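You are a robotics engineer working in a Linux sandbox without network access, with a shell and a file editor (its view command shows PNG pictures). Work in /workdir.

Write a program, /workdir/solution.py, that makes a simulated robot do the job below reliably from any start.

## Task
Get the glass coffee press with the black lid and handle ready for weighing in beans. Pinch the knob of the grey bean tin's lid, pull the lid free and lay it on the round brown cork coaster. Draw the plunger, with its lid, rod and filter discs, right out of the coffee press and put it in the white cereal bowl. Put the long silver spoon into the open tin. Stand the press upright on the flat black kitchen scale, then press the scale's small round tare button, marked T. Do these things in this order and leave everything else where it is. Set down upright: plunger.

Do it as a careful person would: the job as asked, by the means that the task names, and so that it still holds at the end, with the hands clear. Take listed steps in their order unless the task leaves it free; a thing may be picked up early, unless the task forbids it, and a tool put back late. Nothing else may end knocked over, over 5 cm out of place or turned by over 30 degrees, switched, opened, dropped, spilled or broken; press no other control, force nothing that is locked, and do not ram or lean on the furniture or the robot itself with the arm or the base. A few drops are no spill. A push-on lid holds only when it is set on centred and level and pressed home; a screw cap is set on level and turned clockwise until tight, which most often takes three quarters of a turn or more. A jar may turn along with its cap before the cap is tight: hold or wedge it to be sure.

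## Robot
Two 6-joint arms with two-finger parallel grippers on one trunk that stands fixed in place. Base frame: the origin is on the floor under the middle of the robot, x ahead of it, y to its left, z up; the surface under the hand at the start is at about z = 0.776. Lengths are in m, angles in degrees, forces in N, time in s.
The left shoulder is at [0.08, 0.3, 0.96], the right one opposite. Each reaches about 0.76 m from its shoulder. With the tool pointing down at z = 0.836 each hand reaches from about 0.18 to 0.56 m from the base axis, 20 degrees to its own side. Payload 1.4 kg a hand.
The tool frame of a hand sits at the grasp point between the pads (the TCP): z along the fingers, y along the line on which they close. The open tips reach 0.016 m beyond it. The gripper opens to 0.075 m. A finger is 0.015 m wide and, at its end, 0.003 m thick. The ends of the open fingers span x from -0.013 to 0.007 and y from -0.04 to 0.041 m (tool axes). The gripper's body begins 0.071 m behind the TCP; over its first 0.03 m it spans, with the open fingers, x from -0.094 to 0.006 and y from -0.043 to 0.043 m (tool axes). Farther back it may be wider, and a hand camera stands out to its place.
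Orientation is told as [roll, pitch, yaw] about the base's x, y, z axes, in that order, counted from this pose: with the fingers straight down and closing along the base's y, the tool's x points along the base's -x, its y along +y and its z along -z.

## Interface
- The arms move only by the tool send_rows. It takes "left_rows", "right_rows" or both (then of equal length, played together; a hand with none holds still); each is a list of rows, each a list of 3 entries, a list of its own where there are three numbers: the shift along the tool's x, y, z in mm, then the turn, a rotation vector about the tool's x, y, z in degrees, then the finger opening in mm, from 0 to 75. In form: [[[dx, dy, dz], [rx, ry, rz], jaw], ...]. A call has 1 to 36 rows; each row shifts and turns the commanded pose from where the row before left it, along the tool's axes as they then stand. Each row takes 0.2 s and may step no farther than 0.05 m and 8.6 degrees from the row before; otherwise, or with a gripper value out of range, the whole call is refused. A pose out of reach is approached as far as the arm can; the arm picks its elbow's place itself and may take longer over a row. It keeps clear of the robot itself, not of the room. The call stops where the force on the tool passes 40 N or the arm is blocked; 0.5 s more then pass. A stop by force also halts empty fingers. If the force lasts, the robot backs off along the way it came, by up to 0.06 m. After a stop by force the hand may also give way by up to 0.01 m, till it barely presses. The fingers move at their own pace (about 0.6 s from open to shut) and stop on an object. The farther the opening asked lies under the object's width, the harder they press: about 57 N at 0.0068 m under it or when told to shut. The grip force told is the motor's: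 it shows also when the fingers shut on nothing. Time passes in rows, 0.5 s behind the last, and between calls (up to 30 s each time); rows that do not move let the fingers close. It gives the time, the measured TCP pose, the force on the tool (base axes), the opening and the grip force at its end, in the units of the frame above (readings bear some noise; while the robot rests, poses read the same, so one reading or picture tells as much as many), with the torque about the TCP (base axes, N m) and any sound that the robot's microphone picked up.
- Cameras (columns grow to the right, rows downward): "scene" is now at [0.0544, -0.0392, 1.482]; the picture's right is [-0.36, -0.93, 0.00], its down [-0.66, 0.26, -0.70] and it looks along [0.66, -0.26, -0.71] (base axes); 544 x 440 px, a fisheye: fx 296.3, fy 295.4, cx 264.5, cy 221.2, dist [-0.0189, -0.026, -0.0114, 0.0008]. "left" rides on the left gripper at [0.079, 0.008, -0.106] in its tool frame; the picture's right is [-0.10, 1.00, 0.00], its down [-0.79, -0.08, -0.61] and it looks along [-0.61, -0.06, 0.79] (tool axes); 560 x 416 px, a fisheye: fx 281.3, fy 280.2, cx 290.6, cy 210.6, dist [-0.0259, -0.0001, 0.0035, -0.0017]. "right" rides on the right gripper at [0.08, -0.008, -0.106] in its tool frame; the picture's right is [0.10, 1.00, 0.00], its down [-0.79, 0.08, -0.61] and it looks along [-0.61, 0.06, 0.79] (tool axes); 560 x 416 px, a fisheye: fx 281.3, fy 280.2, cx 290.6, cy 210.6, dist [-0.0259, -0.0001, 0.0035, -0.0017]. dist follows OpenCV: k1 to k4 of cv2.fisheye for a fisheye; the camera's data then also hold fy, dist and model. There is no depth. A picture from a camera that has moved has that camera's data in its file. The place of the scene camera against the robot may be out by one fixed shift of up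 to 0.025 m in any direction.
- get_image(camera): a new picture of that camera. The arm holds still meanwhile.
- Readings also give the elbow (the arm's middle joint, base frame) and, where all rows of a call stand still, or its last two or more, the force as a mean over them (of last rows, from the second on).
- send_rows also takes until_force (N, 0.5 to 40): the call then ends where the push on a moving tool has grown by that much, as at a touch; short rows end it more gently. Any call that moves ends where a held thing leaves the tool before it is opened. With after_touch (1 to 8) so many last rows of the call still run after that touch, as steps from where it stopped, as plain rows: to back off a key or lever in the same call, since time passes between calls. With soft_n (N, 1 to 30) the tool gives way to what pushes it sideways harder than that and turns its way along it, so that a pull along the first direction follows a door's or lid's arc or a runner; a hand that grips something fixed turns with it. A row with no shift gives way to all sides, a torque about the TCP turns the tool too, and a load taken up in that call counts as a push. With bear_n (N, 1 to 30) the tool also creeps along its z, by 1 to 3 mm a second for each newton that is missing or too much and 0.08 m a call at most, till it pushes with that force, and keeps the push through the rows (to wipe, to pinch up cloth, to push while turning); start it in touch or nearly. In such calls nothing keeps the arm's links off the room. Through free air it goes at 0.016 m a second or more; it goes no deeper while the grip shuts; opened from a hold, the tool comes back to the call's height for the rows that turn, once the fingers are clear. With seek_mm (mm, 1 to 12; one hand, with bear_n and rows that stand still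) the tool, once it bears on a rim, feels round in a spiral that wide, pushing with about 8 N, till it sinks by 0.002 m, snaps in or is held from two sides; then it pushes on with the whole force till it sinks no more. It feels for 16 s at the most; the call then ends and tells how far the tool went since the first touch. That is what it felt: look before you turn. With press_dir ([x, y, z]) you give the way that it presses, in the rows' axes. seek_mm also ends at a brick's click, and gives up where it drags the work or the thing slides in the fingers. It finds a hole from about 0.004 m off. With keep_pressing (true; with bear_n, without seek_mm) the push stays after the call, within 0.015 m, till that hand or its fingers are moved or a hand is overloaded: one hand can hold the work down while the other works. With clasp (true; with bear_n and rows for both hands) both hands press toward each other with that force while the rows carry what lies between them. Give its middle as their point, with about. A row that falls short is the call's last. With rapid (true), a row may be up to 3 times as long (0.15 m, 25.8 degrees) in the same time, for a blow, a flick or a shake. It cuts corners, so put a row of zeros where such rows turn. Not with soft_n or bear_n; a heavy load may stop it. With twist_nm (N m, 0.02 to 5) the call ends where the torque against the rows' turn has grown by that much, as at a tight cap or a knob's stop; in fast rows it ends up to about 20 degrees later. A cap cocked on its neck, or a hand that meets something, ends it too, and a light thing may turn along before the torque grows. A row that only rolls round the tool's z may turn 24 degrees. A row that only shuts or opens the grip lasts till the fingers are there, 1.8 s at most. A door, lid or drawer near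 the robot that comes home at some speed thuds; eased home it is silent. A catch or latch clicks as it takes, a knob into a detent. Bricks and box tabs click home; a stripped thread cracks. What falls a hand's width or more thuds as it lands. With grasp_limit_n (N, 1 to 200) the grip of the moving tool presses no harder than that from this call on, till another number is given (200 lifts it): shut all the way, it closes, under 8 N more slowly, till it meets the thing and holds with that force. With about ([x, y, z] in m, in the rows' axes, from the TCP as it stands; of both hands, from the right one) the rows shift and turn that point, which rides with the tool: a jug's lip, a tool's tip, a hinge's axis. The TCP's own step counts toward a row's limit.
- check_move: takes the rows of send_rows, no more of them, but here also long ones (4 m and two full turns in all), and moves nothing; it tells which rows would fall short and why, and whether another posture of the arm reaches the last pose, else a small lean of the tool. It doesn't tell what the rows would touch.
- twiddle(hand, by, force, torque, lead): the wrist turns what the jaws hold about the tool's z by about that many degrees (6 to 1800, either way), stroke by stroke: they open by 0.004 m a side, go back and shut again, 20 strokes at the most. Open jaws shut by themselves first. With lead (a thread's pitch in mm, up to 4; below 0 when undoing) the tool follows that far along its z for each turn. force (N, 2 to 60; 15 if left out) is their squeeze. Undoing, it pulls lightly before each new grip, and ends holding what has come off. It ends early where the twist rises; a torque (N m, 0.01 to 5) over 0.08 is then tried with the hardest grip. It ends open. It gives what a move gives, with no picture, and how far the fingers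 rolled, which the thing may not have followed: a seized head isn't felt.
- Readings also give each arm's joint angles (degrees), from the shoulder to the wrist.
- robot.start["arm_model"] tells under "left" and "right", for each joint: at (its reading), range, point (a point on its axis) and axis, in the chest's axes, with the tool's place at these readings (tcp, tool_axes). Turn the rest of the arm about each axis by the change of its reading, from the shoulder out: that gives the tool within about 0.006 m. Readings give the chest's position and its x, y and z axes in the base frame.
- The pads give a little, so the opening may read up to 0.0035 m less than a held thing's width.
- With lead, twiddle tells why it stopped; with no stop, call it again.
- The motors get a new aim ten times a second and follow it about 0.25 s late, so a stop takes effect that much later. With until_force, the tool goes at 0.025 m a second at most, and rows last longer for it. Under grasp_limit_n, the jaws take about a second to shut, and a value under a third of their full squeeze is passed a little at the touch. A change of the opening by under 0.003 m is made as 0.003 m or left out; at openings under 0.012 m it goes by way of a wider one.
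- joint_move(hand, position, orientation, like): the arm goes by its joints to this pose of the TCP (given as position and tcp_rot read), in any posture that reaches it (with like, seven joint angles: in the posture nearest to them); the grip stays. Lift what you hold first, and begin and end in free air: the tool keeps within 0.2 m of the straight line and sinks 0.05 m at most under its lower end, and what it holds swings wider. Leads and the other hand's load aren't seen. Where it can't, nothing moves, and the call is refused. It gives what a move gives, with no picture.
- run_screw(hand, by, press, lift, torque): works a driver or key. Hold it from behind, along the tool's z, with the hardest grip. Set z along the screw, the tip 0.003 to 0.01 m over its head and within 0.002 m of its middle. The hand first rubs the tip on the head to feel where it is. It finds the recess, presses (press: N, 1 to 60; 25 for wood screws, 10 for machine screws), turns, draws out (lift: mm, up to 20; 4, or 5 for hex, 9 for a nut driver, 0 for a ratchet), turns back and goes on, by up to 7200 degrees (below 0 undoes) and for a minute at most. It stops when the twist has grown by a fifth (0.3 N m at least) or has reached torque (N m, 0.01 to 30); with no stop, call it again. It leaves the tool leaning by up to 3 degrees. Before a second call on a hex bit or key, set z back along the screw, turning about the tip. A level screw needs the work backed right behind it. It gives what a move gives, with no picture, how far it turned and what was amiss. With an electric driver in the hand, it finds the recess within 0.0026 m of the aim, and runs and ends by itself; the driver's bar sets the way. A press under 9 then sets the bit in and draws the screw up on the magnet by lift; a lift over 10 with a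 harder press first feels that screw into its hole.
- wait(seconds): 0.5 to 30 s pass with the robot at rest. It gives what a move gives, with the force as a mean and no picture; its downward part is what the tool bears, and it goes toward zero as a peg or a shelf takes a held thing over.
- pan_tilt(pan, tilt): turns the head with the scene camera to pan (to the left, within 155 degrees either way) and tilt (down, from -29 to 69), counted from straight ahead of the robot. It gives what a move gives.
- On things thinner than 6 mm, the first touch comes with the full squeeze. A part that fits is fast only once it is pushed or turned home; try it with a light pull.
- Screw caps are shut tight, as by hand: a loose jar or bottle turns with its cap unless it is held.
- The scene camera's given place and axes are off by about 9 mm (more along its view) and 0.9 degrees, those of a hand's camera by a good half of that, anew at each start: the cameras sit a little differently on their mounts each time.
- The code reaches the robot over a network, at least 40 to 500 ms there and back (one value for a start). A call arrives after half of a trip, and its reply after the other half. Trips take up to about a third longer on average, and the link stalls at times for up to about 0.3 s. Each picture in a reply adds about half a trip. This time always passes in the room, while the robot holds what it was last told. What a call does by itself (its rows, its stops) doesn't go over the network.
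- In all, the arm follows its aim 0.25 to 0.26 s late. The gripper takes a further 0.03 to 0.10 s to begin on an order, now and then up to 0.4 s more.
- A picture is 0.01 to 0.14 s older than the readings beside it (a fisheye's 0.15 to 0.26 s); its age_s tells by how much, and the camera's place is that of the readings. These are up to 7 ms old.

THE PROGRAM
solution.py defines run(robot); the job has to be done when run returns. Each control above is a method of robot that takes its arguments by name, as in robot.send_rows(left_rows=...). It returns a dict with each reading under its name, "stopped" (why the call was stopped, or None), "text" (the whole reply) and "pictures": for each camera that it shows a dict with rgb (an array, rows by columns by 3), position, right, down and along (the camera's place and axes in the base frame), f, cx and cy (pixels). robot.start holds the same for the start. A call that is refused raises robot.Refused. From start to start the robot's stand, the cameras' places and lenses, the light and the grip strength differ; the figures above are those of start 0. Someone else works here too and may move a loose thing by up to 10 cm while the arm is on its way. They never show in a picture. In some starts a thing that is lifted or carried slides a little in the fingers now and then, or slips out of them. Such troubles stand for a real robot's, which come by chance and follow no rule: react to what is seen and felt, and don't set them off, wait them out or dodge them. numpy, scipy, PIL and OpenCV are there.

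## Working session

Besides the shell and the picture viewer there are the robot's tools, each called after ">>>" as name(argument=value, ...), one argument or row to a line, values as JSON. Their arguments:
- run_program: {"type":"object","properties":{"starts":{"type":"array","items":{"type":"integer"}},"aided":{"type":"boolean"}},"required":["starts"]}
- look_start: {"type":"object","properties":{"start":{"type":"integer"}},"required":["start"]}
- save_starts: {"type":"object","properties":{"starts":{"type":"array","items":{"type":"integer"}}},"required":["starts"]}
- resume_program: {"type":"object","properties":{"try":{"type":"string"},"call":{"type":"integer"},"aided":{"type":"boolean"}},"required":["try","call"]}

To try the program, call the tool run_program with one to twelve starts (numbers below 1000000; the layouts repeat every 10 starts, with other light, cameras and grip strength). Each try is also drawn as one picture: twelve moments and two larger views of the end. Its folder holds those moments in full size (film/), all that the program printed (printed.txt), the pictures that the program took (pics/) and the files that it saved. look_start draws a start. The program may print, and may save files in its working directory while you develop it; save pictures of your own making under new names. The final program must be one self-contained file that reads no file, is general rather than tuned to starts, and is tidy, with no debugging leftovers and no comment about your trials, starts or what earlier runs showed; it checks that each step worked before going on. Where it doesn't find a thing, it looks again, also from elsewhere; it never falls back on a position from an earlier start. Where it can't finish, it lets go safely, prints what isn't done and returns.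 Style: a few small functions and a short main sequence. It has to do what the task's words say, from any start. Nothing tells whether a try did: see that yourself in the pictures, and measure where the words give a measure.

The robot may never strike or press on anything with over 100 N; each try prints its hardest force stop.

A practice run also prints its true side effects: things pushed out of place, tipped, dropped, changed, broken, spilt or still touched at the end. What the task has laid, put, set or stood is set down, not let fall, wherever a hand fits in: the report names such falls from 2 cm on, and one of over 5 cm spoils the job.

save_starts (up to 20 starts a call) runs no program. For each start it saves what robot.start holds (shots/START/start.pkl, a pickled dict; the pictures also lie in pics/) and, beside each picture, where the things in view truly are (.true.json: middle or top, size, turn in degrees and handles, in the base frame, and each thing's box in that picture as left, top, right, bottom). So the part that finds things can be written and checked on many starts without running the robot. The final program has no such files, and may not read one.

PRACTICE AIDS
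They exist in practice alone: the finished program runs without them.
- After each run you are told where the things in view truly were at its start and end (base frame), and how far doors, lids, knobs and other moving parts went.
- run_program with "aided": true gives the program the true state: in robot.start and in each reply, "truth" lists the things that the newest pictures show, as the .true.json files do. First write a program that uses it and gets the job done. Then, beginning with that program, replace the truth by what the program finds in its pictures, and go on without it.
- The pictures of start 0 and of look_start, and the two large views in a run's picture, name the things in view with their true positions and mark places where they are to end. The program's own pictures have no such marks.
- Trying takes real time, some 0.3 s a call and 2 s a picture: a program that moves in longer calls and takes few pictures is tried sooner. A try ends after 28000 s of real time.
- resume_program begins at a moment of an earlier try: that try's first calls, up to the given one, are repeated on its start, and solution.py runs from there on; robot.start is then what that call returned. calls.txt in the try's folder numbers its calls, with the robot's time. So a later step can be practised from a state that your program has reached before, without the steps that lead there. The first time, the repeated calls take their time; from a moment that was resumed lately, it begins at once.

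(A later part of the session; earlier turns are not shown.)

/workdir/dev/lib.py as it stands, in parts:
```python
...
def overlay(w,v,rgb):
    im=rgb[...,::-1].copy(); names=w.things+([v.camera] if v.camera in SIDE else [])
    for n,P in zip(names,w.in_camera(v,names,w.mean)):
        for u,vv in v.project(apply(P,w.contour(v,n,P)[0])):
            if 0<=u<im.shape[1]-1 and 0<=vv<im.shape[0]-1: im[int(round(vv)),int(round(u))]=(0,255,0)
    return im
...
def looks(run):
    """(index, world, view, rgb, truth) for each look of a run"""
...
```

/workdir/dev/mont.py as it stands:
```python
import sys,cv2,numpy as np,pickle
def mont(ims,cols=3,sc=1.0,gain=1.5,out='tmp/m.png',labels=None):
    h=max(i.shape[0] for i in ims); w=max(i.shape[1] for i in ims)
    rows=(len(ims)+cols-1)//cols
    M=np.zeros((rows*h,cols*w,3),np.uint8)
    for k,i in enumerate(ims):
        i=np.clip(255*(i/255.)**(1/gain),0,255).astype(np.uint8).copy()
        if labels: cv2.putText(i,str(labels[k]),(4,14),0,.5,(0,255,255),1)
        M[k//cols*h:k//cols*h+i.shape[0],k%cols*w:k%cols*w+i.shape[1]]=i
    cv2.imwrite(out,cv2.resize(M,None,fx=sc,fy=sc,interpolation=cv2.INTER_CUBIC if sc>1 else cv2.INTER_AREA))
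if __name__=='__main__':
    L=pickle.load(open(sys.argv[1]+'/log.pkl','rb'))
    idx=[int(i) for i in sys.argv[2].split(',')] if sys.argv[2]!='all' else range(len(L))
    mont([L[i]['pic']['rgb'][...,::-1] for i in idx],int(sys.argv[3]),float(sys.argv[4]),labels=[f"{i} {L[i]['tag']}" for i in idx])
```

```bash
cd /workdir && cat src/p5_rig.py
```

```text
# ---------------------------------------------------------------- moving and looking

STIFFNESS = np.array([80, 80, 80, 10.5, 10.5, 10.5])  # N m for each radian that a joint gives way
FRICTION = np.radians([0.22, 0.6, 0.45, 0.55, 0.35, 0.35])  # how far a joint trails its aim
SLOW, STEADY, BRISK = 0.007, 0.018, 0.035  # m a row
PARKINGS = np.radians([[-50, -14, 98, 66, 90, 0], [10, -45, 100, 85, 90, 0], [-110, -14, 98, 66, 90, 0]])
PEERING = np.radians([45, 35, 80, 55, 100])  # all joints but the first, with the hand's camera looking straight down


class Rig:
    """Drives the robot in true poses, making up for its soft joints."""

    def __init__(self, robot):
        self.robot, self.readings, self.world = robot, robot.start, World(robot.start)
        self.aim = dict(self.world.joints)
        self.jaw = dict.fromkeys(SIDE, 75)
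        self.load = dict.fromkeys(SIDE, (0.0, np.zeros(3)))
        self.parkings, self.refuge = list(PARKINGS), dict(self.aim)

    def call(self, control, **arguments):
        try:
            self.readings = getattr(self.robot, control)(**arguments)
        except self.robot.Refused as refusal:
            raise Trouble(f"{control} was refused: {refusal}") from refusal
        self.world.joints = {hand: solve_joints(hand, read_pose(self.readings, hand)) for hand in SIDE}

    def sag(self, hand, q):
        """What has to be added to the joints' aims for them to bear the hand's load."""
        weight, point = self.load[hand]
        heights = np.array([apply(links(hand, q + step)[-1], point)[2] for step in 1e-5 * np.eye(7, 6)])
        return weight * (heights[:6] - heights[6]) / 1e-5 / STIFFNESS

    def play(self, hand, aims, rest=0):
        """Sends one row for each of these joint aims, and then some rows that stand still."""
        aims = [self.aim[hand], *np.clip(aims, JOINT_MIN - np.radians([0, 0, 5, 0, 0, 0]), JOINT_MAX)]
        poses = [links(hand, q)[-1] for q in aims + aims[-1:] * rest]
        twists = [to_twist(inverse(a) @ b) for a, b in zip(poses, poses[1:])]
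        rows = [[(1000 * twist[:3]).tolist(), np.degrees(twist[3:]).tolist(), self.jaw[hand]] for twist in twists]
        for first in range(0, len(rows), 36):
            self.call("send_rows", **{hand + "_rows": rows[first:first + 36]})
            stop = self.readings["stopped"] or next((key for key in self.readings if "out of reach" in key), None)
            if stop:
                self.aim[hand] = self.world.joints[hand] + self.sag(hand, self.world.joints[hand])
                raise Trouble(stop)
        self.aim[hand] = aims[-1]

    def follow(self, hand, path, pace):
        """Goes along a joint path, with the aims ahead of it by the friction and the sag."""
        q, aims = self.world.joints[hand], []
        lead = np.clip(self.aim[hand] - self.sag(hand, q) - q, -2.5 * FRICTION, 2.5 * FRICTION)
        for goal in path:
            marks = [links(hand, mark)[-1] for mark in np.linspace(q, goal, 9)]
            count = 8 * np.max([np.divide(gap(a, b), (pace, 6.0)) for a, b in zip(marks, marks[1:])])
            for step in np.diff(np.linspace(q, goal, int(np.ceil(count - 0.01)) + 1), axis=0):
                q, lead = q + step, lead + np.clip(FRICTION * np.sign(step) - lead, -2 * abs(step), 2 * abs(step))
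                aims.append(q + lead + self.sag(hand, q))
        if aims:
            self.play(hand, [(self.aim[hand] + aims[0]) / 2, *aims], rest=1)

    def nudge(self, hand, change):
        count = int(abs(change).max() / 0.025) + 2
        self.play(hand, np.linspace(self.aim[hand], self.aim[hand] + change, count)[1:], rest=1)

    def move(self, hand, pose, pace=SLOW):
        """Moves the tool in a straight line."""
        path = [self.world.joints_for(hand, mark) for mark in line(self.world.pose(hand), pose, 0.9 * pace)]
        self.follow(hand, path, pace)

    def settle(self, hand, pose):
        """Corrects what is left of the way to a pose in free air."""
        for _ in range(3):
            if gap(self.world.pose(hand), pose)[0] > 0.003:
                self.nudge(hand, np.clip(self.world.joints_for(hand, pose) - self.world.joints[hand], -0.03, 0.03))

    def bear(self, hand, weight, point=None):
        """Takes up a weight (N; below zero it presses down) at a point of the tool's frame."""
        q = self.world.joints[hand]
        before = self.sag(hand, q)
        self.load[hand] = weight, self.load[hand][1] if point is None else point
        self.nudge(hand, self.sag(hand, q) - before)

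    def set_jaw(self, hand, opening):
        self.jaw[hand] = opening
        self.play(hand, [self.aim[hand]], rest=3)
        return self.readings[hand + "_width"]

    def travel(self, hand, goal):
        route = Space(self.world, hand, self.jaw[hand]).route(self.world.joints[hand], goal)
        self.follow(hand, route, STEADY if self.world.riders(hand) else BRISK)

    def swing(self, hand, posture):
        """Folds an empty arm up, high over the counter, and only then turns it to a folded posture."""
        if abs(self.world.joints[hand] - posture).max() > 0.05:
            self.travel(hand, np.r_[self.world.joints[hand][0], posture[1:]])
            pose = links(hand, posture)[-1]
            angles = Rotation.from_matrix((pose @ inverse(pointing(0, 0)))[:3, :3]).as_euler("xyz", degrees=True)
            self.call("joint_move", hand=hand, position=pose[:3, 3].tolist(), orientation=angles.tolist(),
                      like=np.insert(np.degrees(posture), 2, 0).tolist())
            self.aim[hand] = posture

    def assume(self, hand, posture):
        """Takes an arm to a posture by any free way."""
        if not self.world.riders(hand) and abs(posture[0] - self.world.joints[hand][0]) > 0.4:
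            self.swing(hand, np.r_[posture[0], PARKINGS[0][1:]])
        self.travel(hand, posture)

    def reach(self, hand, pose):
        self.assume(hand, np.clip(self.world.joints_for(hand, pose), JOINT_MIN, JOINT_MAX))

    def park(self):
        """Clears the scene camera's view; a hand that holds something goes back over where it took it."""
        for hand in SIDE:
            if self.world.riders(hand):
                self.travel(hand, self.refuge[hand])
            else:
                self.swing(hand, self.parkings[0])

    def picture(self, camera):
        return View(camera, self.robot.get_image(camera=camera)["pictures"][camera], self.readings)

    def look(self, camera, wanted):
        """Refines all that a camera shows. Gives the view, and for each wanted thing in it whether it is in place."""
        world, view = self.world, self.picture(camera)
        if camera in SIDE:
            world.age(camera)
            if self.jaw[camera]:
                world.observe(view, [camera])
        shown = world.in_view(view)
        seen = world.observe(view, shown)
        for name in wanted:
            if name in shown and name not in seen:
                world.loosen(name, sliding(name, 8) if world.holder[name] == "counter" else DROPPED)
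                seen = seen + world.observe(view, [name])
        return view, {name: name in seen for name in wanted if name in shown}
```

```bash
cd /workdir && cat src/p6_job.py; cat dev/debug.py dev/aid_spoon.py dev/sum.sh
```

```text
# ---------------------------------------------------------------- the chores

HEADINGS = range(0, 360, 15)


def all_round(seat, step=10):
    return [spin(2, np.radians(turn)) @ seat for turn in range(0, 360, step)]


def spoon_grip(along, pitch, lean):
    """Across the raised part of the handle, with the fingertips just off the counter."""
    grip = shift(*spoon_handle(along)[0]) @ spin(0, np.radians(lean)) @ pointing(180, pitch) @ shift(0.001)
    lowest = min(apply(grip, points)[:, 2].min() for points, _ in gripper(0.009)[:4])
    return backed(grip, (lowest - 0.001) / grip[2, 2])


SPOON_IN_TIN = shift(0.026, 0, 0.012) @ spin(1, np.radians(59)) @ shift(-0.094, 0, -0.008)

LID = Chore("lid", "coaster",
            grips=[(abs(tilt - 25) / 60, pointing(heading, tilt) @ shift(0.0015, 0, -0.007))
                   for heading in HEADINGS for tilt in range(5, 70, 10)],
            seats=[(0, seat) for seat in all_round(PLACES["lid"][1])],
            opening=50, widths=(0.015, 0.026), rise=0.045, hover=0.03, weight=0.7, leeway=0.02)
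PLUNGER = Chore("plunger", "bowl",
                grips=[(abs(tilt - 55) / 60, pointing(heading, tilt) @ shift(0.004))
                       for heading in HEADINGS for tilt in range(35, 100, 10)],
                seats=[(0, seat) for seat in all_round(PLACES["plunger"][1])],
                opening=60, widths=(0.023, 0.035), rise=0.178, hover=0.075, weight=1.3, leeway=0.035)
SPOON = Chore("spoon", "tin",
              grips=[(cost + (pitch / 40) ** 2 + (lean / 30) ** 2, spoon_grip(along, pitch, lean))
                     for cost, along in ((0, -0.02), (0.4, -0.04))
                     for pitch in range(-20, 41, 10) for lean in range(-55, 56, 5)],
              seats=[(abs(roll) / 100, seat) for roll in (-30, 0, 30)
                     for seat in all_round(SPOON_IN_TIN @ spin(0, np.radians(roll)), 15)],
              opening=32, widths=(0.0004, 0.016), rise=0.035, hover=0.11, weight=0.3, leeway=0.03)
PRESS = Chore("press", "scale",
              grips=[(cost, shift(0.097, 0, height) @ pointing(heading, tilt) @ shift(z=0.002))
                     for heading in (-90, 90) for cost, tilt, height in ((0, 72, 0.083), (0.3, 80, 0.098))],
              seats=[(short * 60 + (abs(turn + 60) < 45), shift(y=-short) @ PLACES["press"][1] @ spin(2, np.radians(turn)))
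                     for short in (0, 0.01, 0.02) for turn in range(-180, 180, 10)],
              opening=44, widths=(0.009, 0.022), rise=0.045, hover=0.025, weight=4.1, leeway=0.02)


# ---------------------------------------------------------------- finding and checking

SOLIDS = ("press", "scale", "tin", "coaster", "bowl", "lid", "plunger")


def survey(rig, wanted):
    """Makes sure where these things are, with the head and the arms elsewhere if need be. Gives the last view."""
    world, in_place = rig.world, {}
    for glance in np.repeat([0, 30, -30, 70, -70], len(PARKINGS)):
        rig.park()
        x, y, _ = sum((world.pose(name)[:3, 3] for name in world.things), np.array([0.01, 0, 0]))
        rig.call("pan_tilt", pan=float(np.clip(np.degrees(np.arctan2(y, x)) + glance, -150, 150)), tilt=52)
        loose = [name for name in SOLIDS if world.holder.get(name) not in SIDE]
        view, verdicts = rig.look("scene", loose)
        in_place.update(verdicts)
        for name in loose:
            if not in_place.get(name, name in world.holder) and locate(world, view, name):
                in_place.update(dict.fromkeys([name, *world.riders(name)], True))
        lost = [name for name in SOLIDS if not world.known(name) or (name in wanted and not in_place.get(name, True))]
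        if not lost:
            return view
        rig.parkings.append(rig.parkings.pop(0))
    raise Trouble("can't find the " + " or the ".join(lost))


def find_spoon(rig):
    """The spoon hardly shows from afar, so the hands' cameras look down for it, beginning over the tin."""
    tin = rig.world.pose("tin")[:3, 3]
    for hand in sorted(SIDE, key=lambda hand: np.linalg.norm(tin - shoulder(hand))):
        rig.jaw[hand] = 15
        for turn in (-42, -15, -70):
            rig.assume(hand, np.r_[np.radians(np.clip(turn - SIDE[hand] * bearing(hand, tin), -140, 45)), PEERING])
            if locate_spoon(rig.world, rig.look(hand, [])[0], nearby=False):
                return rig.park()
        rig.park()
    raise Trouble("can't find the spoon")


def confirm(rig, cameras, name):
    """Looks at a thing again, and breaks the step off if it isn't where it was."""
    verdicts = []
    for camera in cameras:
        view, in_place = rig.look(camera, [name])
        verdicts += [locate_spoon(rig.world, view, nearby=True)] if name == "spoon" else in_place.values()
    if verdicts and not any(verdicts):
        raise Trouble(f"the {name} isn't where it was")


def is_done(world, view, chore):
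    if chore is SPOON:
        return spoon_in_tin(world, view)
    seat = world.seat(chore.thing)
    return (world.holder[chore.thing] == chore.place and tilt_of(seat) < 10
            and min(gap(seat, goal)[0] for _, goal in chore.seats) < chore.leeway)


# ---------------------------------------------------------------- handling

GIVE = 0.004  # how much closer than planned the hand may come to things once it has had a good look


def close_in(rig, hand, name, grip):
    """Nears a tool pose on a thing, looking at the thing on the way."""
    world = rig.world
    stand = world.holder[name] if name in NESTS and world.holder[name] == NESTS[name][0] else name
    space = Space(world, hand, rig.jaw[hand])
    far = [distance for distance in (0.13, 0.1, 0.075) if space.cost([backed(world.pose(name) @ grip, distance)]) < 3]
    for distance in (*far[:1], STANDOFF):
        rig.reach(hand, backed(world.pose(name) @ grip, distance))
        world.loosen(stand, sliding(stand, 2))
        confirm(rig, [hand], stand)
    if Space(world, hand, 0, [name, world.holder[name]]).cost([world.pose(name) @ grip], GIVE) == np.inf:
        raise Trouble(f"this grip doesn't reach the {name}")


def let_go(rig, hand, opening):
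    """Takes the strain off the arm, opens the fingers little by little and backs away."""
    rig.load[hand] = 0.0, np.zeros(3)
    rig.nudge(hand, rig.world.joints[hand] - rig.aim[hand])
    width = max(1000 * rig.readings[hand + "_width"], 12)
    for stage in (width + 0.5, width + 4, max(opening, width + 4)):
        rig.set_jaw(hand, min(stage, 75))
    rig.move(hand, backed(rig.world.pose(hand)))


def bed_in(rig, hand):
    """Presses the held thing down while circling, so that it slides to the lowest place of a hollow."""
    rig.bear(hand, -2.5)
    aim, turns = links(hand, rig.aim[hand])[-1], np.linspace(0, 8 * np.pi, 33)[1:]
    offsets = 0.009 * np.sin(turns / 8) * [np.cos(turns), np.sin(turns)]
    rig.play(hand, [solve_joints(hand, shift(x, y) @ aim) for x, y in offsets.T], rest=1)


def check_hold(rig, chore):
    """Breaks the step off if the thing has slipped out of the fingers."""
    hand = rig.world.holder.get(chore.thing)
    if hand in SIDE and rig.set_jaw(hand, 0) < 0.7 * chore.widths[0]:
        rig.world.forget(chore.thing)
        let_go(rig, hand, chore.opening)
        raise Trouble(f"the {chore.thing} slipped")


def pick_up(rig, chore, missed):
    world, name = rig.world, chore.thing
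    hand, grip = best_grip(world, chore, missed)
    rig.jaw[hand] = chore.opening
    close_in(rig, hand, name, grip)
    tool = world.pose(name) @ grip
    rig.move(hand, tool)
    if chore is not SPOON:
        rig.settle(hand, tool)
    if not chore.widths[0] < rig.set_jaw(hand, 0) < chore.widths[1]:
        missed.append((hand, grip))
        let_go(rig, hand, chore.opening)
        raise Trouble(f"the fingers missed the {name}")
    raised = shift(z=chore.rise) @ world.pose(hand)
    world.put(name, hand, inverse(world.pose(hand)) @ world.pose(name), spread(2, 1.5))
    rig.refuge[hand] = world.joints_for(hand, raised)
    rig.bear(hand, chore.weight, world.seat(name)[:3, 3])
    rig.move(hand, raised)
    check_hold(rig, chore)
    rig.look(hand, [name])


def set_down(rig, chore):
    world, name = rig.world, chore.thing
    hand = world.holder[name]
    cost, seat = best_seat(Space(world, hand, 0, [name]), chore, inverse(world.seat(name)), GIVE)
    if cost == np.inf:
        raise Trouble(f"the {chore.place} is out of reach")

    def above(height):
        return shift(z=height) @ world.pose(chore.place) @ seat @ inverse(world.seat(name))

    rig.reach(hand, above(chore.hover))
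    world.loosen(name, spread(2, 1.5))
    confirm(rig, [hand, "scene"], chore.place)
    rig.move(hand, above(0.012))
    rig.settle(hand, above(0.012))
    rig.move(hand, above(-0.003))
    if chore.place == "bowl":
        bed_in(rig, hand)
    rig.bear(hand, 0.0)
    world.put(name, chore.place, seat, spread([4, 4, 1], [1, 1, 3]))
    let_go(rig, hand, chore.opening)
    rig.look(hand, [name])


# ---------------------------------------------------------------- the job

def transfer(rig, chore, missed):
    """One go at moving a thing to its place; true once it is seen there."""
    check_hold(rig, chore)
    view = survey(rig, [chore.thing, chore.place])
    if rig.world.holder.get(chore.thing) not in SIDE:
        if is_done(rig.world, view, chore):
            return True
        if chore is SPOON:
            find_spoon(rig)
        pick_up(rig, chore, missed)
    set_down(rig, chore)
    return False


def tare(rig, chore, missed):
    """One go at the tare button, with a push that grows till it clicks; true once the scale shows zero."""
    world = rig.world
    survey(rig, ["scale"])
    spaces = {hand: Space(world, hand, 0, ["scale"]) for hand in SIDE}
    touches = [(abs(tilt - 30) / 60, shift(*BUTTON) @ pointing(heading, tilt) @ shift(*-FINGERTIP))
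               for heading in HEADINGS for tilt in range(15, 56, 5)]
    scale = world.pose("scale")
    cost, hand, touch = min(((cost + spaces[hand].cost([scale @ touch, backed(scale @ touch)]), hand, touch)
                             for hand in SIDE for cost, touch in touches), key=by_cost)
    if cost == np.inf:
        raise Trouble("the tare button is out of reach")
    rig.jaw[hand] = 0
    close_in(rig, hand, "scale", touch)
    tool = world.pose("scale") @ touch
    rig.move(hand, shift(z=0.01) @ tool)
    rig.settle(hand, shift(z=0.01) @ tool)
    rig.move(hand, shift(z=-0.003) @ tool)
    heard = rig.readings.get("heard", "")
    for force in (4, 8, 15, 26):
        rig.bear(hand, -force, FINGERTIP)
        if "click" in heard + rig.readings.get("heard", ""):
            break
    rig.bear(hand, 0.0)
    rig.move(hand, shift(z=0.01) @ backed(tool))
    return shows_zero(world, rig.look(hand, ["scale"])[0])


def run(robot):
    rig = Rig(robot)
    for name, (holder, seat) in NESTS.items():
        rig.world.put(name, holder, seat, SEATED)
    for hand in SIDE:
        rig.move(hand, shift(z=0.15) @ rig.world.pose(hand) @ spin(1, -0.2), BRISK)
    for step, chore in ((transfer, LID), (transfer, PLUNGER), (transfer, SPOON), (transfer, PRESS), (tare, None)):
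        missed = []
        for _ in range(6):
            try:
                if step(rig, chore, missed):
                    break
            except Trouble as trouble:
                print("TROUBLE", trouble)
        else:
            return
    survey(rig, [])

# ================= development layer (not part of the final program)
import sys, pickle, time, traceback
np.set_printoptions(suppress=True,linewidth=200)
_REPLAY=False; _LOG=[]; _TRUTH={}; _SC={}; _NP=[0]; _R=[None]
_TN=dict(tin='bean tin',coaster='coaster',bowl='cereal bowl',scale='kitchen scale',spoon='spoon',lid='lid',plunger='plunger',press='coffee press')
_TP=dict(tin=[0,0,.045],coaster=[0,0,.003],bowl=[0,0,.034],scale=[0,0,.009],spoon=[0,0,.008],lid=[0,0,-.017],plunger=[0,0,-.092],press=[.027,0,.0865])
def _err(w,n):
    t=_TRUTH.get(_TN[n])
    if not t or not w.known(n): return ''
    P=w.pose(n); e=np.round((apply(P,_TP[n])-t['centre'])*1000).astype(int)
    y=' y%d'%((np.degrees(np.arctan2(P[1,0],P[0,0]))-t['yaw']+180)%360-180) if n in TURNS else ''
    tl=' t%.0f/%d'%(tilt_of(P),t.get('tilt',0)) if tilt_of(P)>1.5 or t.get('tilt',0)>1 else ''
    return '(%d,%d,%d%s%s)'%(*e,y,tl)
class _Spy:
    def __init__(s,robot):
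        s.r=robot; s.Refused=robot.Refused; s.start=robot.start; s.note('start',{},s.start)
    def note(s,c,a,r):
        for x in r.get('truth') or []: _TRUTH[x['name']]=x
        _LOG.append((c,a,r,dict(_TRUTH)))
        if c=='get_image': _NP[0]+=1
        ex={k:v for k,v in r.items() if k=='heard' or 'reach' in k or (k=='stopped' and v)}
        if ex: print('    !!',len(_LOG)-1,ex)
    def __getattr__(s,c):
        def f(**a):
            r=getattr(s.r,c)(**a); s.note(c,a,r); return r
        return f
def _wrap(owner,name,after,before=None):
    old=owner[name] if isinstance(owner,dict) else getattr(owner,name)
    def f(*a,**k):
        if before: before(*a,**k)
        r=old(*a,**k); after(r,*a,**k); return r
    if isinstance(owner,dict): owner[name]=f
    else: setattr(owner,name,f)
def _fmt(w): return ' '.join(f'{k}:{a/max(b,1):.2f}/{b}'+(f'w{c:.2f}' if c<.45 else '')+(_err(w,k) if k in _TN else '') for k,(a,b,c) in _SC.items())
def _show(tag):
    def f(r,s,h,pose=None,*a,**k):
        w=s.world; R=s.readings; P=w.pose(h)
        e='err %s %.1f'%(np.round((P-pose)[:3,3]*1000).astype(int),gap(P,pose)[1]) if np.shape(pose)==(4,4) else pose
        print('    .',tag,len(_LOG)-1,h[0],R['time_s'],e,'lag',np.round(np.degrees(w.joints[h]-s.aim[h]),1),'Fz',R[h+'_force'][2],'w',R[h+'_width'],'q',np.round(np.degrees(w.joints[h])).astype(int))
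    return f
_wrap(World,'fit',lambda r,*a:_SC.update(r[2]))
_wrap(Rig,'look',lambda r,s,c,*a:print('  look',_NP[0]-1,c,_fmt(s.world),'MISSING' if False in r[1].values() else ''),lambda *a:_SC.clear())
for _n in ('move','settle','reach','bear','set_jaw'): _wrap(Rig,_n,_show(_n))
_wrap(Search,'everywhere',lambda r,s,*a:print('    search',s.name,[(round(float(x),2),np.round(p[:2,3],2).tolist()) for x,p in sorted(r,key=lambda x:-x[0])[:3]]))
_wrap(Search,'polish',lambda r,*a:_R.__setitem__(0,r))
_G=globals()
_wrap(_G,'locate',lambda r,w,v,n,*a:print('  locate',n,r,w.holder.get(n),_fmt(w),_err(w,n) if n=='spoon' else ''),lambda *a:_SC.clear())
_wrap(_G,'locate_spoon',lambda r,w,v,nearby:print('  spoon',r,'%.2f'%_R[0][0] if nearby else 'all',_err(w,'spoon')))
_wrap(_G,'is_done',lambda r,w,v,c:print('DONE' if r else '  not yet',c.thing))
_wrap(_G,'best_grip',lambda r,w,c,f:print('GRIP',c.thing,r[0],'z',np.round(r[1][:3,2],2),'cpu %.0f'%time.process_time()))
_wrap(_G,'let_go',lambda r,s,*a:print('  released',*[n+_err(s.world,n) for n in s.world.things]))
_run=run
def run(robot):
    out=sys.stdout
    if not _REPLAY: sys.stdout=open('out.txt','w',buffering=1)
    try: _run(_Spy(robot))
    except Exception: print(traceback.format_exc())
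    finally:
        print('END cpu %.0f'%time.process_time()); sys.stdout=out
        if not _REPLAY: pickle.dump(_LOG,open('log.pkl','wb'))
import copy
_WORLDS=[]
_wrap(Rig,'look',lambda r,s,c,*a:_LOG[-1][1].__setitem__('world',copy.deepcopy(s.world.__dict__)))
_wrap(_G,'bed_in',_show('bed_in'))

# stand-in: spoon from truth
def _spoon_true(world):
    t=_TRUTH['spoon']; k=_TRUTH['bean tin']
    off=world.pose('tin')[:2,3]-np.array(k['centre'][:2])
    world.put('spoon','counter',shift(*(np.array(t['centre'][:2])+off))@spin(2,np.radians(t['yaw'])),sliding('spoon',3))
_ls=locate_spoon
def locate_spoon(world,view,nearby):
    old=world.pose('spoon') if nearby else None
    _ls(world,view,nearby=nearby); _spoon_true(world); return not nearby or gap(old,world.pose('spoon'))[0]<.02
#!/bin/bash
for d in runs/$1_start*; do echo "== $d: $(grep -E 'TROUBLE|!!|GRIP|DONE|MISSING|Trace|Error|END|^Not' $d/out.txt | sed -E "s/ z \[.*//; s/^ +!! ([0-9]+) \{'heard': '([a-z, ]+)'\}/\2@\1/; s/^ +look ([0-9]+) ([a-z]+).*MISSING/miss\1\2/; s/GRIP [a-z]+ (.)[a-z]+/\1/; s/DONE ([a-z]+)/[\1]/" | cut -c1-190 | tr '\n' ' ')"; done
```

```bash
cd /workdir && cat dev/lib.py dev/pics.py dev/t10.py dev/t11.py; ls runs; cat runs/016_start9/out.txt | head -40
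```

```text
import sys,pickle,glob,time,json
sys.path.insert(0,'/workdir/dev')
from mont import mont
LAST={}
def DEBUG(view,scores): LAST.update(scores)
for f in sorted(glob.glob('/workdir/src/p*.py')): exec(compile(open(f).read(),f,'exec'))
np.set_printoptions(suppress=True,linewidth=200)
TRUE=dict(press='plunger',tin='bean tin',coaster='coaster',bowl='cereal bowl',scale='kitchen scale',spoon='spoon')
def truepose(T,m):
    z=[T[k]['foot_top_z'][0] for k in ('bean tin','coaster','cereal bowl','kitchen scale') if k in T][0]
    t=T[TRUE[m]]; return shift(*t['centre'][:2],z)@spin(2,np.radians(t['yaw']))
def overlay(w,v,rgb):
    im=rgb[...,::-1].copy(); names=w.things+([v.camera] if v.camera in SIDE else [])
    for n,P in zip(names,w.in_camera(v,names,w.mean)):
        for u,vv in v.project(apply(P,w.contour(v,n,P)[0])):
            if 0<=u<im.shape[1]-1 and 0<=vv<im.shape[0]-1: im[int(round(vv)),int(round(u))]=(0,255,0)
    return im
def fmt(sc): return ' '.join(f'{k}:{a/max(b,1):.2f}/{b}' for k,(a,b,*_) in sc.items())
def shot(s):
    st=pickle.load(open(f'shots/{s}/start.pkl','rb')); th={}
    for f in glob.glob(f'shots/{s}/pics/*.true.json'):
        for t in json.load(open(f))['things']: th[t['name']]=t
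    return st,th
def looks(run):
    """(index, world, view, rgb, truth) for each look of a run"""
    L=pickle.load(open(run+'/log.pkl','rb')); n=-1; last=L[0][2]
    for c,a,r,t in L:
        if c!='get_image': last=r; continue
        n+=1
        if 'world' in a:
            w=World.__new__(World); w.__dict__=a['world']; p=r['pictures'][a['camera']]
            yield n,w,View(a['camera'],p,last),p['rgb'],t
def spoon_true(w,T):
    t=T['spoon']; off=w.pose('tin')[:2,3]-np.array(T['bean tin']['centre'][:2]) if w.known('tin') else 0
    return shift(*(np.array(t['centre'][:2])+off),w.counter)@spin(2,np.radians(t['yaw']))
def rect(w,v,img,P,xs,ys,z):
    X,Y=np.meshgrid(xs,ys); pts=np.dstack([X,Y,z(X) if callable(z) else 0*X+z])
    return sample(img,v.project(apply(w.in_camera(v,['base'],w.mean)[0]@P,pts)))
import sys,pickle
sys.path.insert(0,'/workdir/dev')
from mont import mont
L=[(a['camera'],r) for c,a,r,t in pickle.load(open(sys.argv[1]+'/log.pkl','rb')) if c=='get_image']
idx=[int(i) for i in sys.argv[2].split(',')] if sys.argv[2]!='all' else range(len(L))
mont([L[i][1]['pictures'][L[i][0]]['rgb'][...,::-1] for i in idx],int(sys.argv[3]),float(sys.argv[4]),labels=[f"{i} {L[i][0]}" for i in idx])
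from lib import *
def sg(flip,pitch,lean,x):
    z=np.interp(x,[-.075,.018],[.0015,.0165])
    grip = shift(x, 0, z) @ spin(0, np.radians(lean)) @ pointing(flip, pitch) @ shift(0.001)
    lowest = min(apply(grip, points)[:, 2].min() for points, _ in gripper(0.009)[:4])
    return backed(grip, (lowest - 0.001) / grip[2, 2])
par=[(f,p,l,x) for f,ps in ((180,(-20,-10,0,10,20,30,40)),(0,(20,30,40,50))) for p in ps for l in range(-55,56,5) for x in (-.02,-.04)]
SPOON.grips=[((p/40)**2+(l/30)**2+(x<-.03)*.4,sg(f,p,l,x)) for f,p,l,x in par]
def mk(s):
    st,T=shot(s); w=World(st)
    t=T['bean tin'] if 'bean tin' in T else None
    if t is None: return None
    z=t['foot_top_z'][0]; w.mean[w.slots['counter']]=z
    F=shift(*t['centre'][:2])@spin(2,np.radians(t['yaw']+90))
    for n,(x,y) in dict(tin=(0,0),coaster=(-.085,.12),spoon=(.08,.13),press=(0,-.22),bowl=(.03,-.4),scale=(.22,-.15)).items():
        w.put(n,'counter',F@shift(x,y)@spin(2,-np.pi/2),SEATED)
    return w
if __name__=='__main__':
  rng=np.random.default_rng(0)
  for s in (0,1,2,3,4,5,6,7,8,9,11,12,27,34,45,54):
    out=[]
    for k in range(7):
        w=mk(s)
        if w is None: break
        w.put('lid','coaster',LID.seats[0][1],SEATED); w.put('plunger','bowl',PLUNGER.seats[0][1],SEATED)
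        if k:
            a=np.radians([0,-30,0,30,60,90,150][k]); w.base['spoon']=w.base['spoon']@spin(2,np.pi/2+a)@shift(.09)@spin(2,-np.pi/2-a)
        t=time.time()
        try:
            h,g=best_grip(w,SPOON,[]); i=[j for j,(c,x) in enumerate(SPOON.grips) if x is g][0]
            out.append('%s%d/%d/%d/%d'%(h[0],*par[i][:3],-1000*par[i][3]))
        except Trouble: out.append('NONE r%.2f'%min(np.linalg.norm((w.pose('spoon')[:3,3]-shoulder(h))[:2]) for h in SIDE))
    print(s,' | '.join(out),'%.1fs'%(time.time()-t),flush=True)
from lib import *
def views():
    if sys.argv[1]=='shots':
        for s in range(int(sys.argv[2]),int(sys.argv[3])):
            st,T=shot(s); w=World(st)
            if 'spoon' not in T or 'bean tin' not in T: continue
            w.mean[w.slots['counter']]=T['bean tin']['foot_top_z'][0]
            p=st['pictures']['left']; yield f's{s}',w,View('left',p,st),p['rgb'],T
    else:
        for r in sorted(glob.glob('runs/'+sys.argv[1])):
            for n,w,v,rgb,T in looks(r):
                if v.camera!='scene' and w.holder.get('plunger')=='bowl' and T['spoon']['tilt']<25 and w.holder.get('spoon') not in SIDE: yield f'{r[7:]}:{n}',w,v,rgb,T
for tag,w,v,rgb,T in views():
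    P=spoon_true(w,T); w.forget('spoon'); S=SpoonSearch(w,v)
    vis=np.isfinite(S.probe(P,np.zeros((1,3)),[[x,0,.008] for x in np.linspace(-.09,.09,10)])).mean()
    if vis<.4 or np.linalg.norm((S.camera@P)[:3,3])>.55 and v.opening[v.camera]>.05: continue
    t=time.time(); c=S.everywhere(shift(z=w.counter),*TURNS['spoon']); t=time.time()-t
    ok=[gap(P,p)[0]<.05 and gap(P,p)[1]<20 for _,p in c]
    g=max([x for x,o in zip(c,ok) if o],key=lambda x:x[0],default=(0,None)); f=max([x for x,o in zip(c,ok) if not o],key=lambda x:x[0])
    sc,p=S.polish(P,np.arange(-12,12.1,1.5),.021); e=to_twist(inverse(P)@p)
    print(tag,'vis%.1f d%.2f'%(vis,np.linalg.norm((S.camera@P)[:3,3])),'all %.2f/%.2f'%(g[0],f[0]),np.round((f[1]-P)[:2,3],2) if f[0]>.35 else '','near %.2f'%sc,'e %d,%d y%d'%(e[0]*1000,e[1]*1000,np.degrees(e[5])) if tag[0]!='s' else '',flush=True,end=' | ')
print(t)
004_start0
005_start0
005_start3
005_start7
006_start0
007_start0
008_start0
008_start3
009_start3
010_start3
011_start3
012_start3
012_start5
013_start5
014_start1
014_start12
014_start3
014_start5
015_start5
016_start0
016_start2
016_start4
016_start6
016_start8
016_start9
    . move 1 l 2.0 err [-1  0  0] 0.3 lag [ 0.   0.5  0.7 -0.4 -0.  -0.2] Fz -1.7 w 0.075 q [ 0 15 74 80 90  0]
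    . move 2 r 4.1 err [-2  1  0] 0.1 lag [ 0.2  0.3  0.9 -0.6  0.1  0.3] Fz -2.3 w 0.075 q [ 0 15 75 79 90  0]
  look 0 scene  
    search press [(0.54, [0.55, -0.43]), (0.25, [0.17, 0.05]), (0.22, [0.53, -0.44])]
  locate press True counter press:0.74/93(38,13,-2 y79) plunger:0.89/34(10,-5,-3) 
    search scale [(0.73, [0.78, -0.38]), (0.44, [0.78, -0.36]), (0.42, [0.61, -0.36])]
  locate scale True counter scale:0.85/114(21,-6,-2 y0) 
    search tin [(0.6, [0.57, -0.21]), (0.27, [0.2, 0.08]), (0.22, [0.76, -0.85])]
  locate tin True counter tin:0.79/39(6,-1,-2) lid:0.70/133(6,-1,-2) 
    search coaster [(0.93, [0.5, -0.07]), (0.22, [0.64, -1.01]), (0.17, [0.56, -0.88])]
  locate coaster True counter coaster:0.97/95(3,2,-3) 
    search bowl [(0.44, [0.56, -0.62]), (0.38, [0.66, 0.57]), (0.32, [0.76, -0.77])]
  locate bowl True counter bowl:0.68/82(10,-15,-3) 
  not yet lid
GRIP lid right z [ 0.41  0.11 -0.91] cpu 10
    . reach 11 r 26.7 err [-1  0 -1] 0.3 lag [-0.2 -0.8  1.  -0.6  0.4  0.2] Fz -3.7 w 0.0501 q [10 32 55 68 88 -5]
  look 1 right right:0.91/110 lid:0.62/134(5,3,-5) press:0.55/38(35,16,-5 y77) scale:0.79/115(10,1,-6 y0) tin:0.70/35(5,2,-6) coaster:0.97/95(2,3,-6) 
    . reach 13 r 29.5 err [0 0 0] 0.2 lag [-0.2 -0.6 -0.4  0.4 -0.2 -0.3] Fz 1.1 w 0.0501 q [11 37 65 51 91 -1]
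  look 2 right right:0.86/110 lid:0.66/135(3,3,-4) press:0.35/52w0.37(33,16,-5 y77) scale:0.85/120(8,1,-5 y0) tin:0.74/41(4,2,-5) coaster:0.95/95(1,3,-5) 
    . move 15 r 32.7 err [0 1 1] 0.2 lag [-0.2 -0.6 -0.6  0.6 -0.4 -0.4] Fz 2.5 w 0.0501 q [12 42 66 45 91 -1]
    . settle 15 r 32.7 err [0 1 1] 0.2 lag [-0.2 -0.6 -0.6  0.6 -0.4 -0.4] Fz 2.5 w 0.0501 q [12 42 66 45 91 -1]
    . set_jaw 16 r 34.6 0 lag [-0.1 -0.8 -0.3  0.1 -0.2 -0.2] Fz 2.0 w 0.0202 q [12 42 66 45 91 -1]
    . bear 17 r 35.6 0.7 lag [-0.2 -0.5 -0.4  0.6 -0.1 -0.1] Fz 2.4 w 0.0202 q [12 42 66 45 91 -1]
    !! 18 {'heard': 'pop'}
    . move 18 r 38.3 err [0 0 0] 0.1 lag [-0.2 -0.4  0.7 -0.2  0.3  0.3] Fz -2.7 w 0.0204 q [12 42 56 55 91 -1]
    . set_jaw 19 r 39.7 0 lag [-0.2 -0.4  0.6 -0.2  0.2  0.3] Fz -2.1 w 0.0203 q [12 42 56 55 91  0]
  look 3 right lid:0.82/106(2,2,-3) scale:0.85/120(7,1,-6 y0) tin:0.50/37(4,5,-6) coaster:0.94/67(1,3,-6) 
    . reach 21 r 44.1 err [2 2 2] 0.8 lag [-0.1 -0.5 -0.2  0.2  0.1  0.1] Fz 0.8 w 0.0204 q [28 38 81 33 89 -4]
  look 4 right lid:0.81/106(0,3,-4) tin:0.73/57(3,5,-5) coaster:0.93/51(0,3,-5) 
  look 5 scene lid:0.77/57(0,3,-4) scale:0.92/32(7,1,-4 y0) coaster:0.91/35(0,3,-5) bowl:0.83/49(6,-8,-4) 
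    . move 24 r 46.5 err [1 0 2] 0.6 lag [ 0.1 -0.8  0.2  0.1 -0.5 -0.5] Fz 1.9 w 0.0204 q [28 39 85 29 89 -3]
    . settle 24 r 46.5 err [1 0 2] 0.6 lag [ 0.1 -0.8  0.2  0.1 -0.5 -0.5] Fz 1.9 w 0.0204 q [28 39 85 29 89 -3]
    . move 25 r 48.2 err [2 0 3] 0.7 lag [-0.1 -0.8  0.   0.2 -0.4 -0.3] Fz 0.8 w 0.0204 q [28 40 86 27 89 -3]
    . bear 26 r 49.3 0.0 lag [ 0.1 -1.  -0.1 -0.1 -0.1  0.1] Fz 1.9 w 0.0204 q [28 40 86 26 90 -2]
    . set_jaw 28 r 51.8 20.7 lag [-0.  -0.1  0.1 -0.2 -0.3 -0.1] Fz -0.8 w 0.0208 q [28 40 86 26 89 -3]
    . set_jaw 29 r 53.2 24.2 lag [-0.  -0.1  0.2 -0.4 -0.2 -0. ] Fz 0.8 w 0.0238 q [28 40 86 26 89 -3]
    . set_jaw 30 r 54.9 50 lag [ 0.1 -0.  -0.  -0.2 -0.2 -0. ] Fz 0.1 w 0.0498 q [28 40 86 26 89 -3]
    . move 31 r 57.5 err [-2 -1 -3] 0.6 lag [ 0.1  0.9 -0.2 -0.4  0.   0.3] Fz -1.0 w 0.0498 q [28 33 88 31 89 -3]
  released lid(-3,3,-5) plunger(5,-2,-4) press(33,16,-4 y77) scale(7,1,-4 y0) tin(3,5,-4) coaster(-3,8,-5) bowl(6,-8,-4)
  look 6 right right:0.91/110 lid:0.78/134(1,3,-5) tin:0.74/75(3,4,-4) coaster:0.19/38w0.23(-3,7,-4) 
```

View /workdir/start0/pics/000_scene.png

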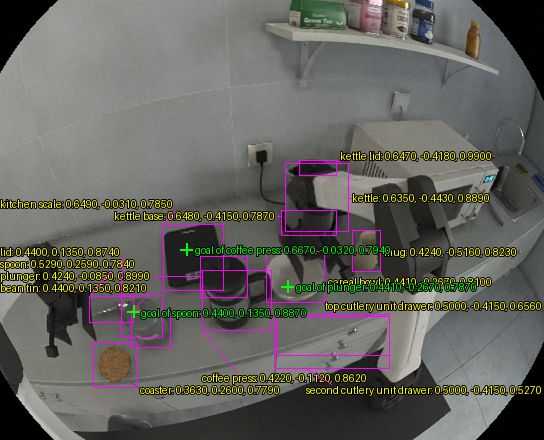

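```bash
cd /workdir && cat > dev/t12.py <<'EOF'
from lib import *
ims=[]
for n,w,v,rgb,T in looks('runs/016_start9'):
    if n in (0,1,7,8,9):
        im=overlay(w,v,rgb) if w.things else rgb[...,::-1].copy()
        ims.append(im)
mont(ims[:4],2,1.3)
EOF
OMP_NUM_THREADS=1 python dev/t12.py; cat dev/mont.py; grep -n "locate press" runs/01[4-6]*/out.txt
```

```text
import sys,cv2,numpy as np,pickle
def mont(ims,cols=3,sc=1.0,gain=1.5,out='tmp/m.png',labels=None):
    h=max(i.shape[0] for i in ims); w=max(i.shape[1] for i in ims)
    rows=(len(ims)+cols-1)//cols
    M=np.zeros((rows*h,cols*w,3),np.uint8)
    for k,i in enumerate(ims):
        i=np.clip(255*(i/255.)**(1/gain),0,255).astype(np.uint8).copy()
        if labels: cv2.putText(i,str(labels[k]),(4,14),0,.5,(0,255,255),1)
        M[k//cols*h:k//cols*h+i.shape[0],k%cols*w:k%cols*w+i.shape[1]]=i
    cv2.imwrite(out,cv2.resize(M,None,fx=sc,fy=sc,interpolation=cv2.INTER_CUBIC if sc>1 else cv2.INTER_AREA))
if __name__=='__main__':
    L=pickle.load(open(sys.argv[1]+'/log.pkl','rb'))
    idx=[int(i) for i in sys.argv[2].split(',')] if sys.argv[2]!='all' else range(len(L))
    mont([L[i]['pic']['rgb'][...,::-1] for i in idx],int(sys.argv[3]),float(sys.argv[4]),labels=[f"{i} {L[i]['tag']}" for i in idx])
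runs/014_start1/out.txt:5:  locate press True press:0.87/149(-1,16,-3 y0) plunger:0.74/42(-1,17,-3) 
runs/014_start12/out.txt:5:  locate press True press:0.84/179(1,-2,-3 y-1) plunger:0.95/44(1,-2,-4) 
runs/014_start3/out.txt:5:  locate press True press:0.82/147(2,4,2 y0) plunger:0.69/38(2,3,2) 
runs/014_start5/out.txt:5:  locate press True press:0.80/159(10,11,-8 y0) plunger:0.99/42(10,11,-7) 
runs/016_start0/out.txt:5:  locate press True counter press:0.86/145(3,-3,3 y0) plunger:0.67/37(3,-3,3) 
runs/016_start2/out.txt:5:  locate press True counter press:0.83/147(5,-6,7 y-1) plunger:0.69/43(5,-6,6) 
runs/016_start4/out.txt:5:  locate press True counter press:0.84/148(3,-19,4 y0) plunger:0.82/42(2,-19,3) 
runs/016_start6/out.txt:5:  locate press True counter press:0.84/137(-6,2,4 y0) plunger:0.67/37(-7,3,3) 
runs/016_start8/out.txt:5:  locate press True counter press:0.83/146(-3,13,11 y1) plunger:0.75/41(-4,14,11) 
runs/016_start9/out.txt:5:  locate press True counter press:0.74/93(38,13,-2 y79) plunger:0.89/34(10,-5,-3) 
```

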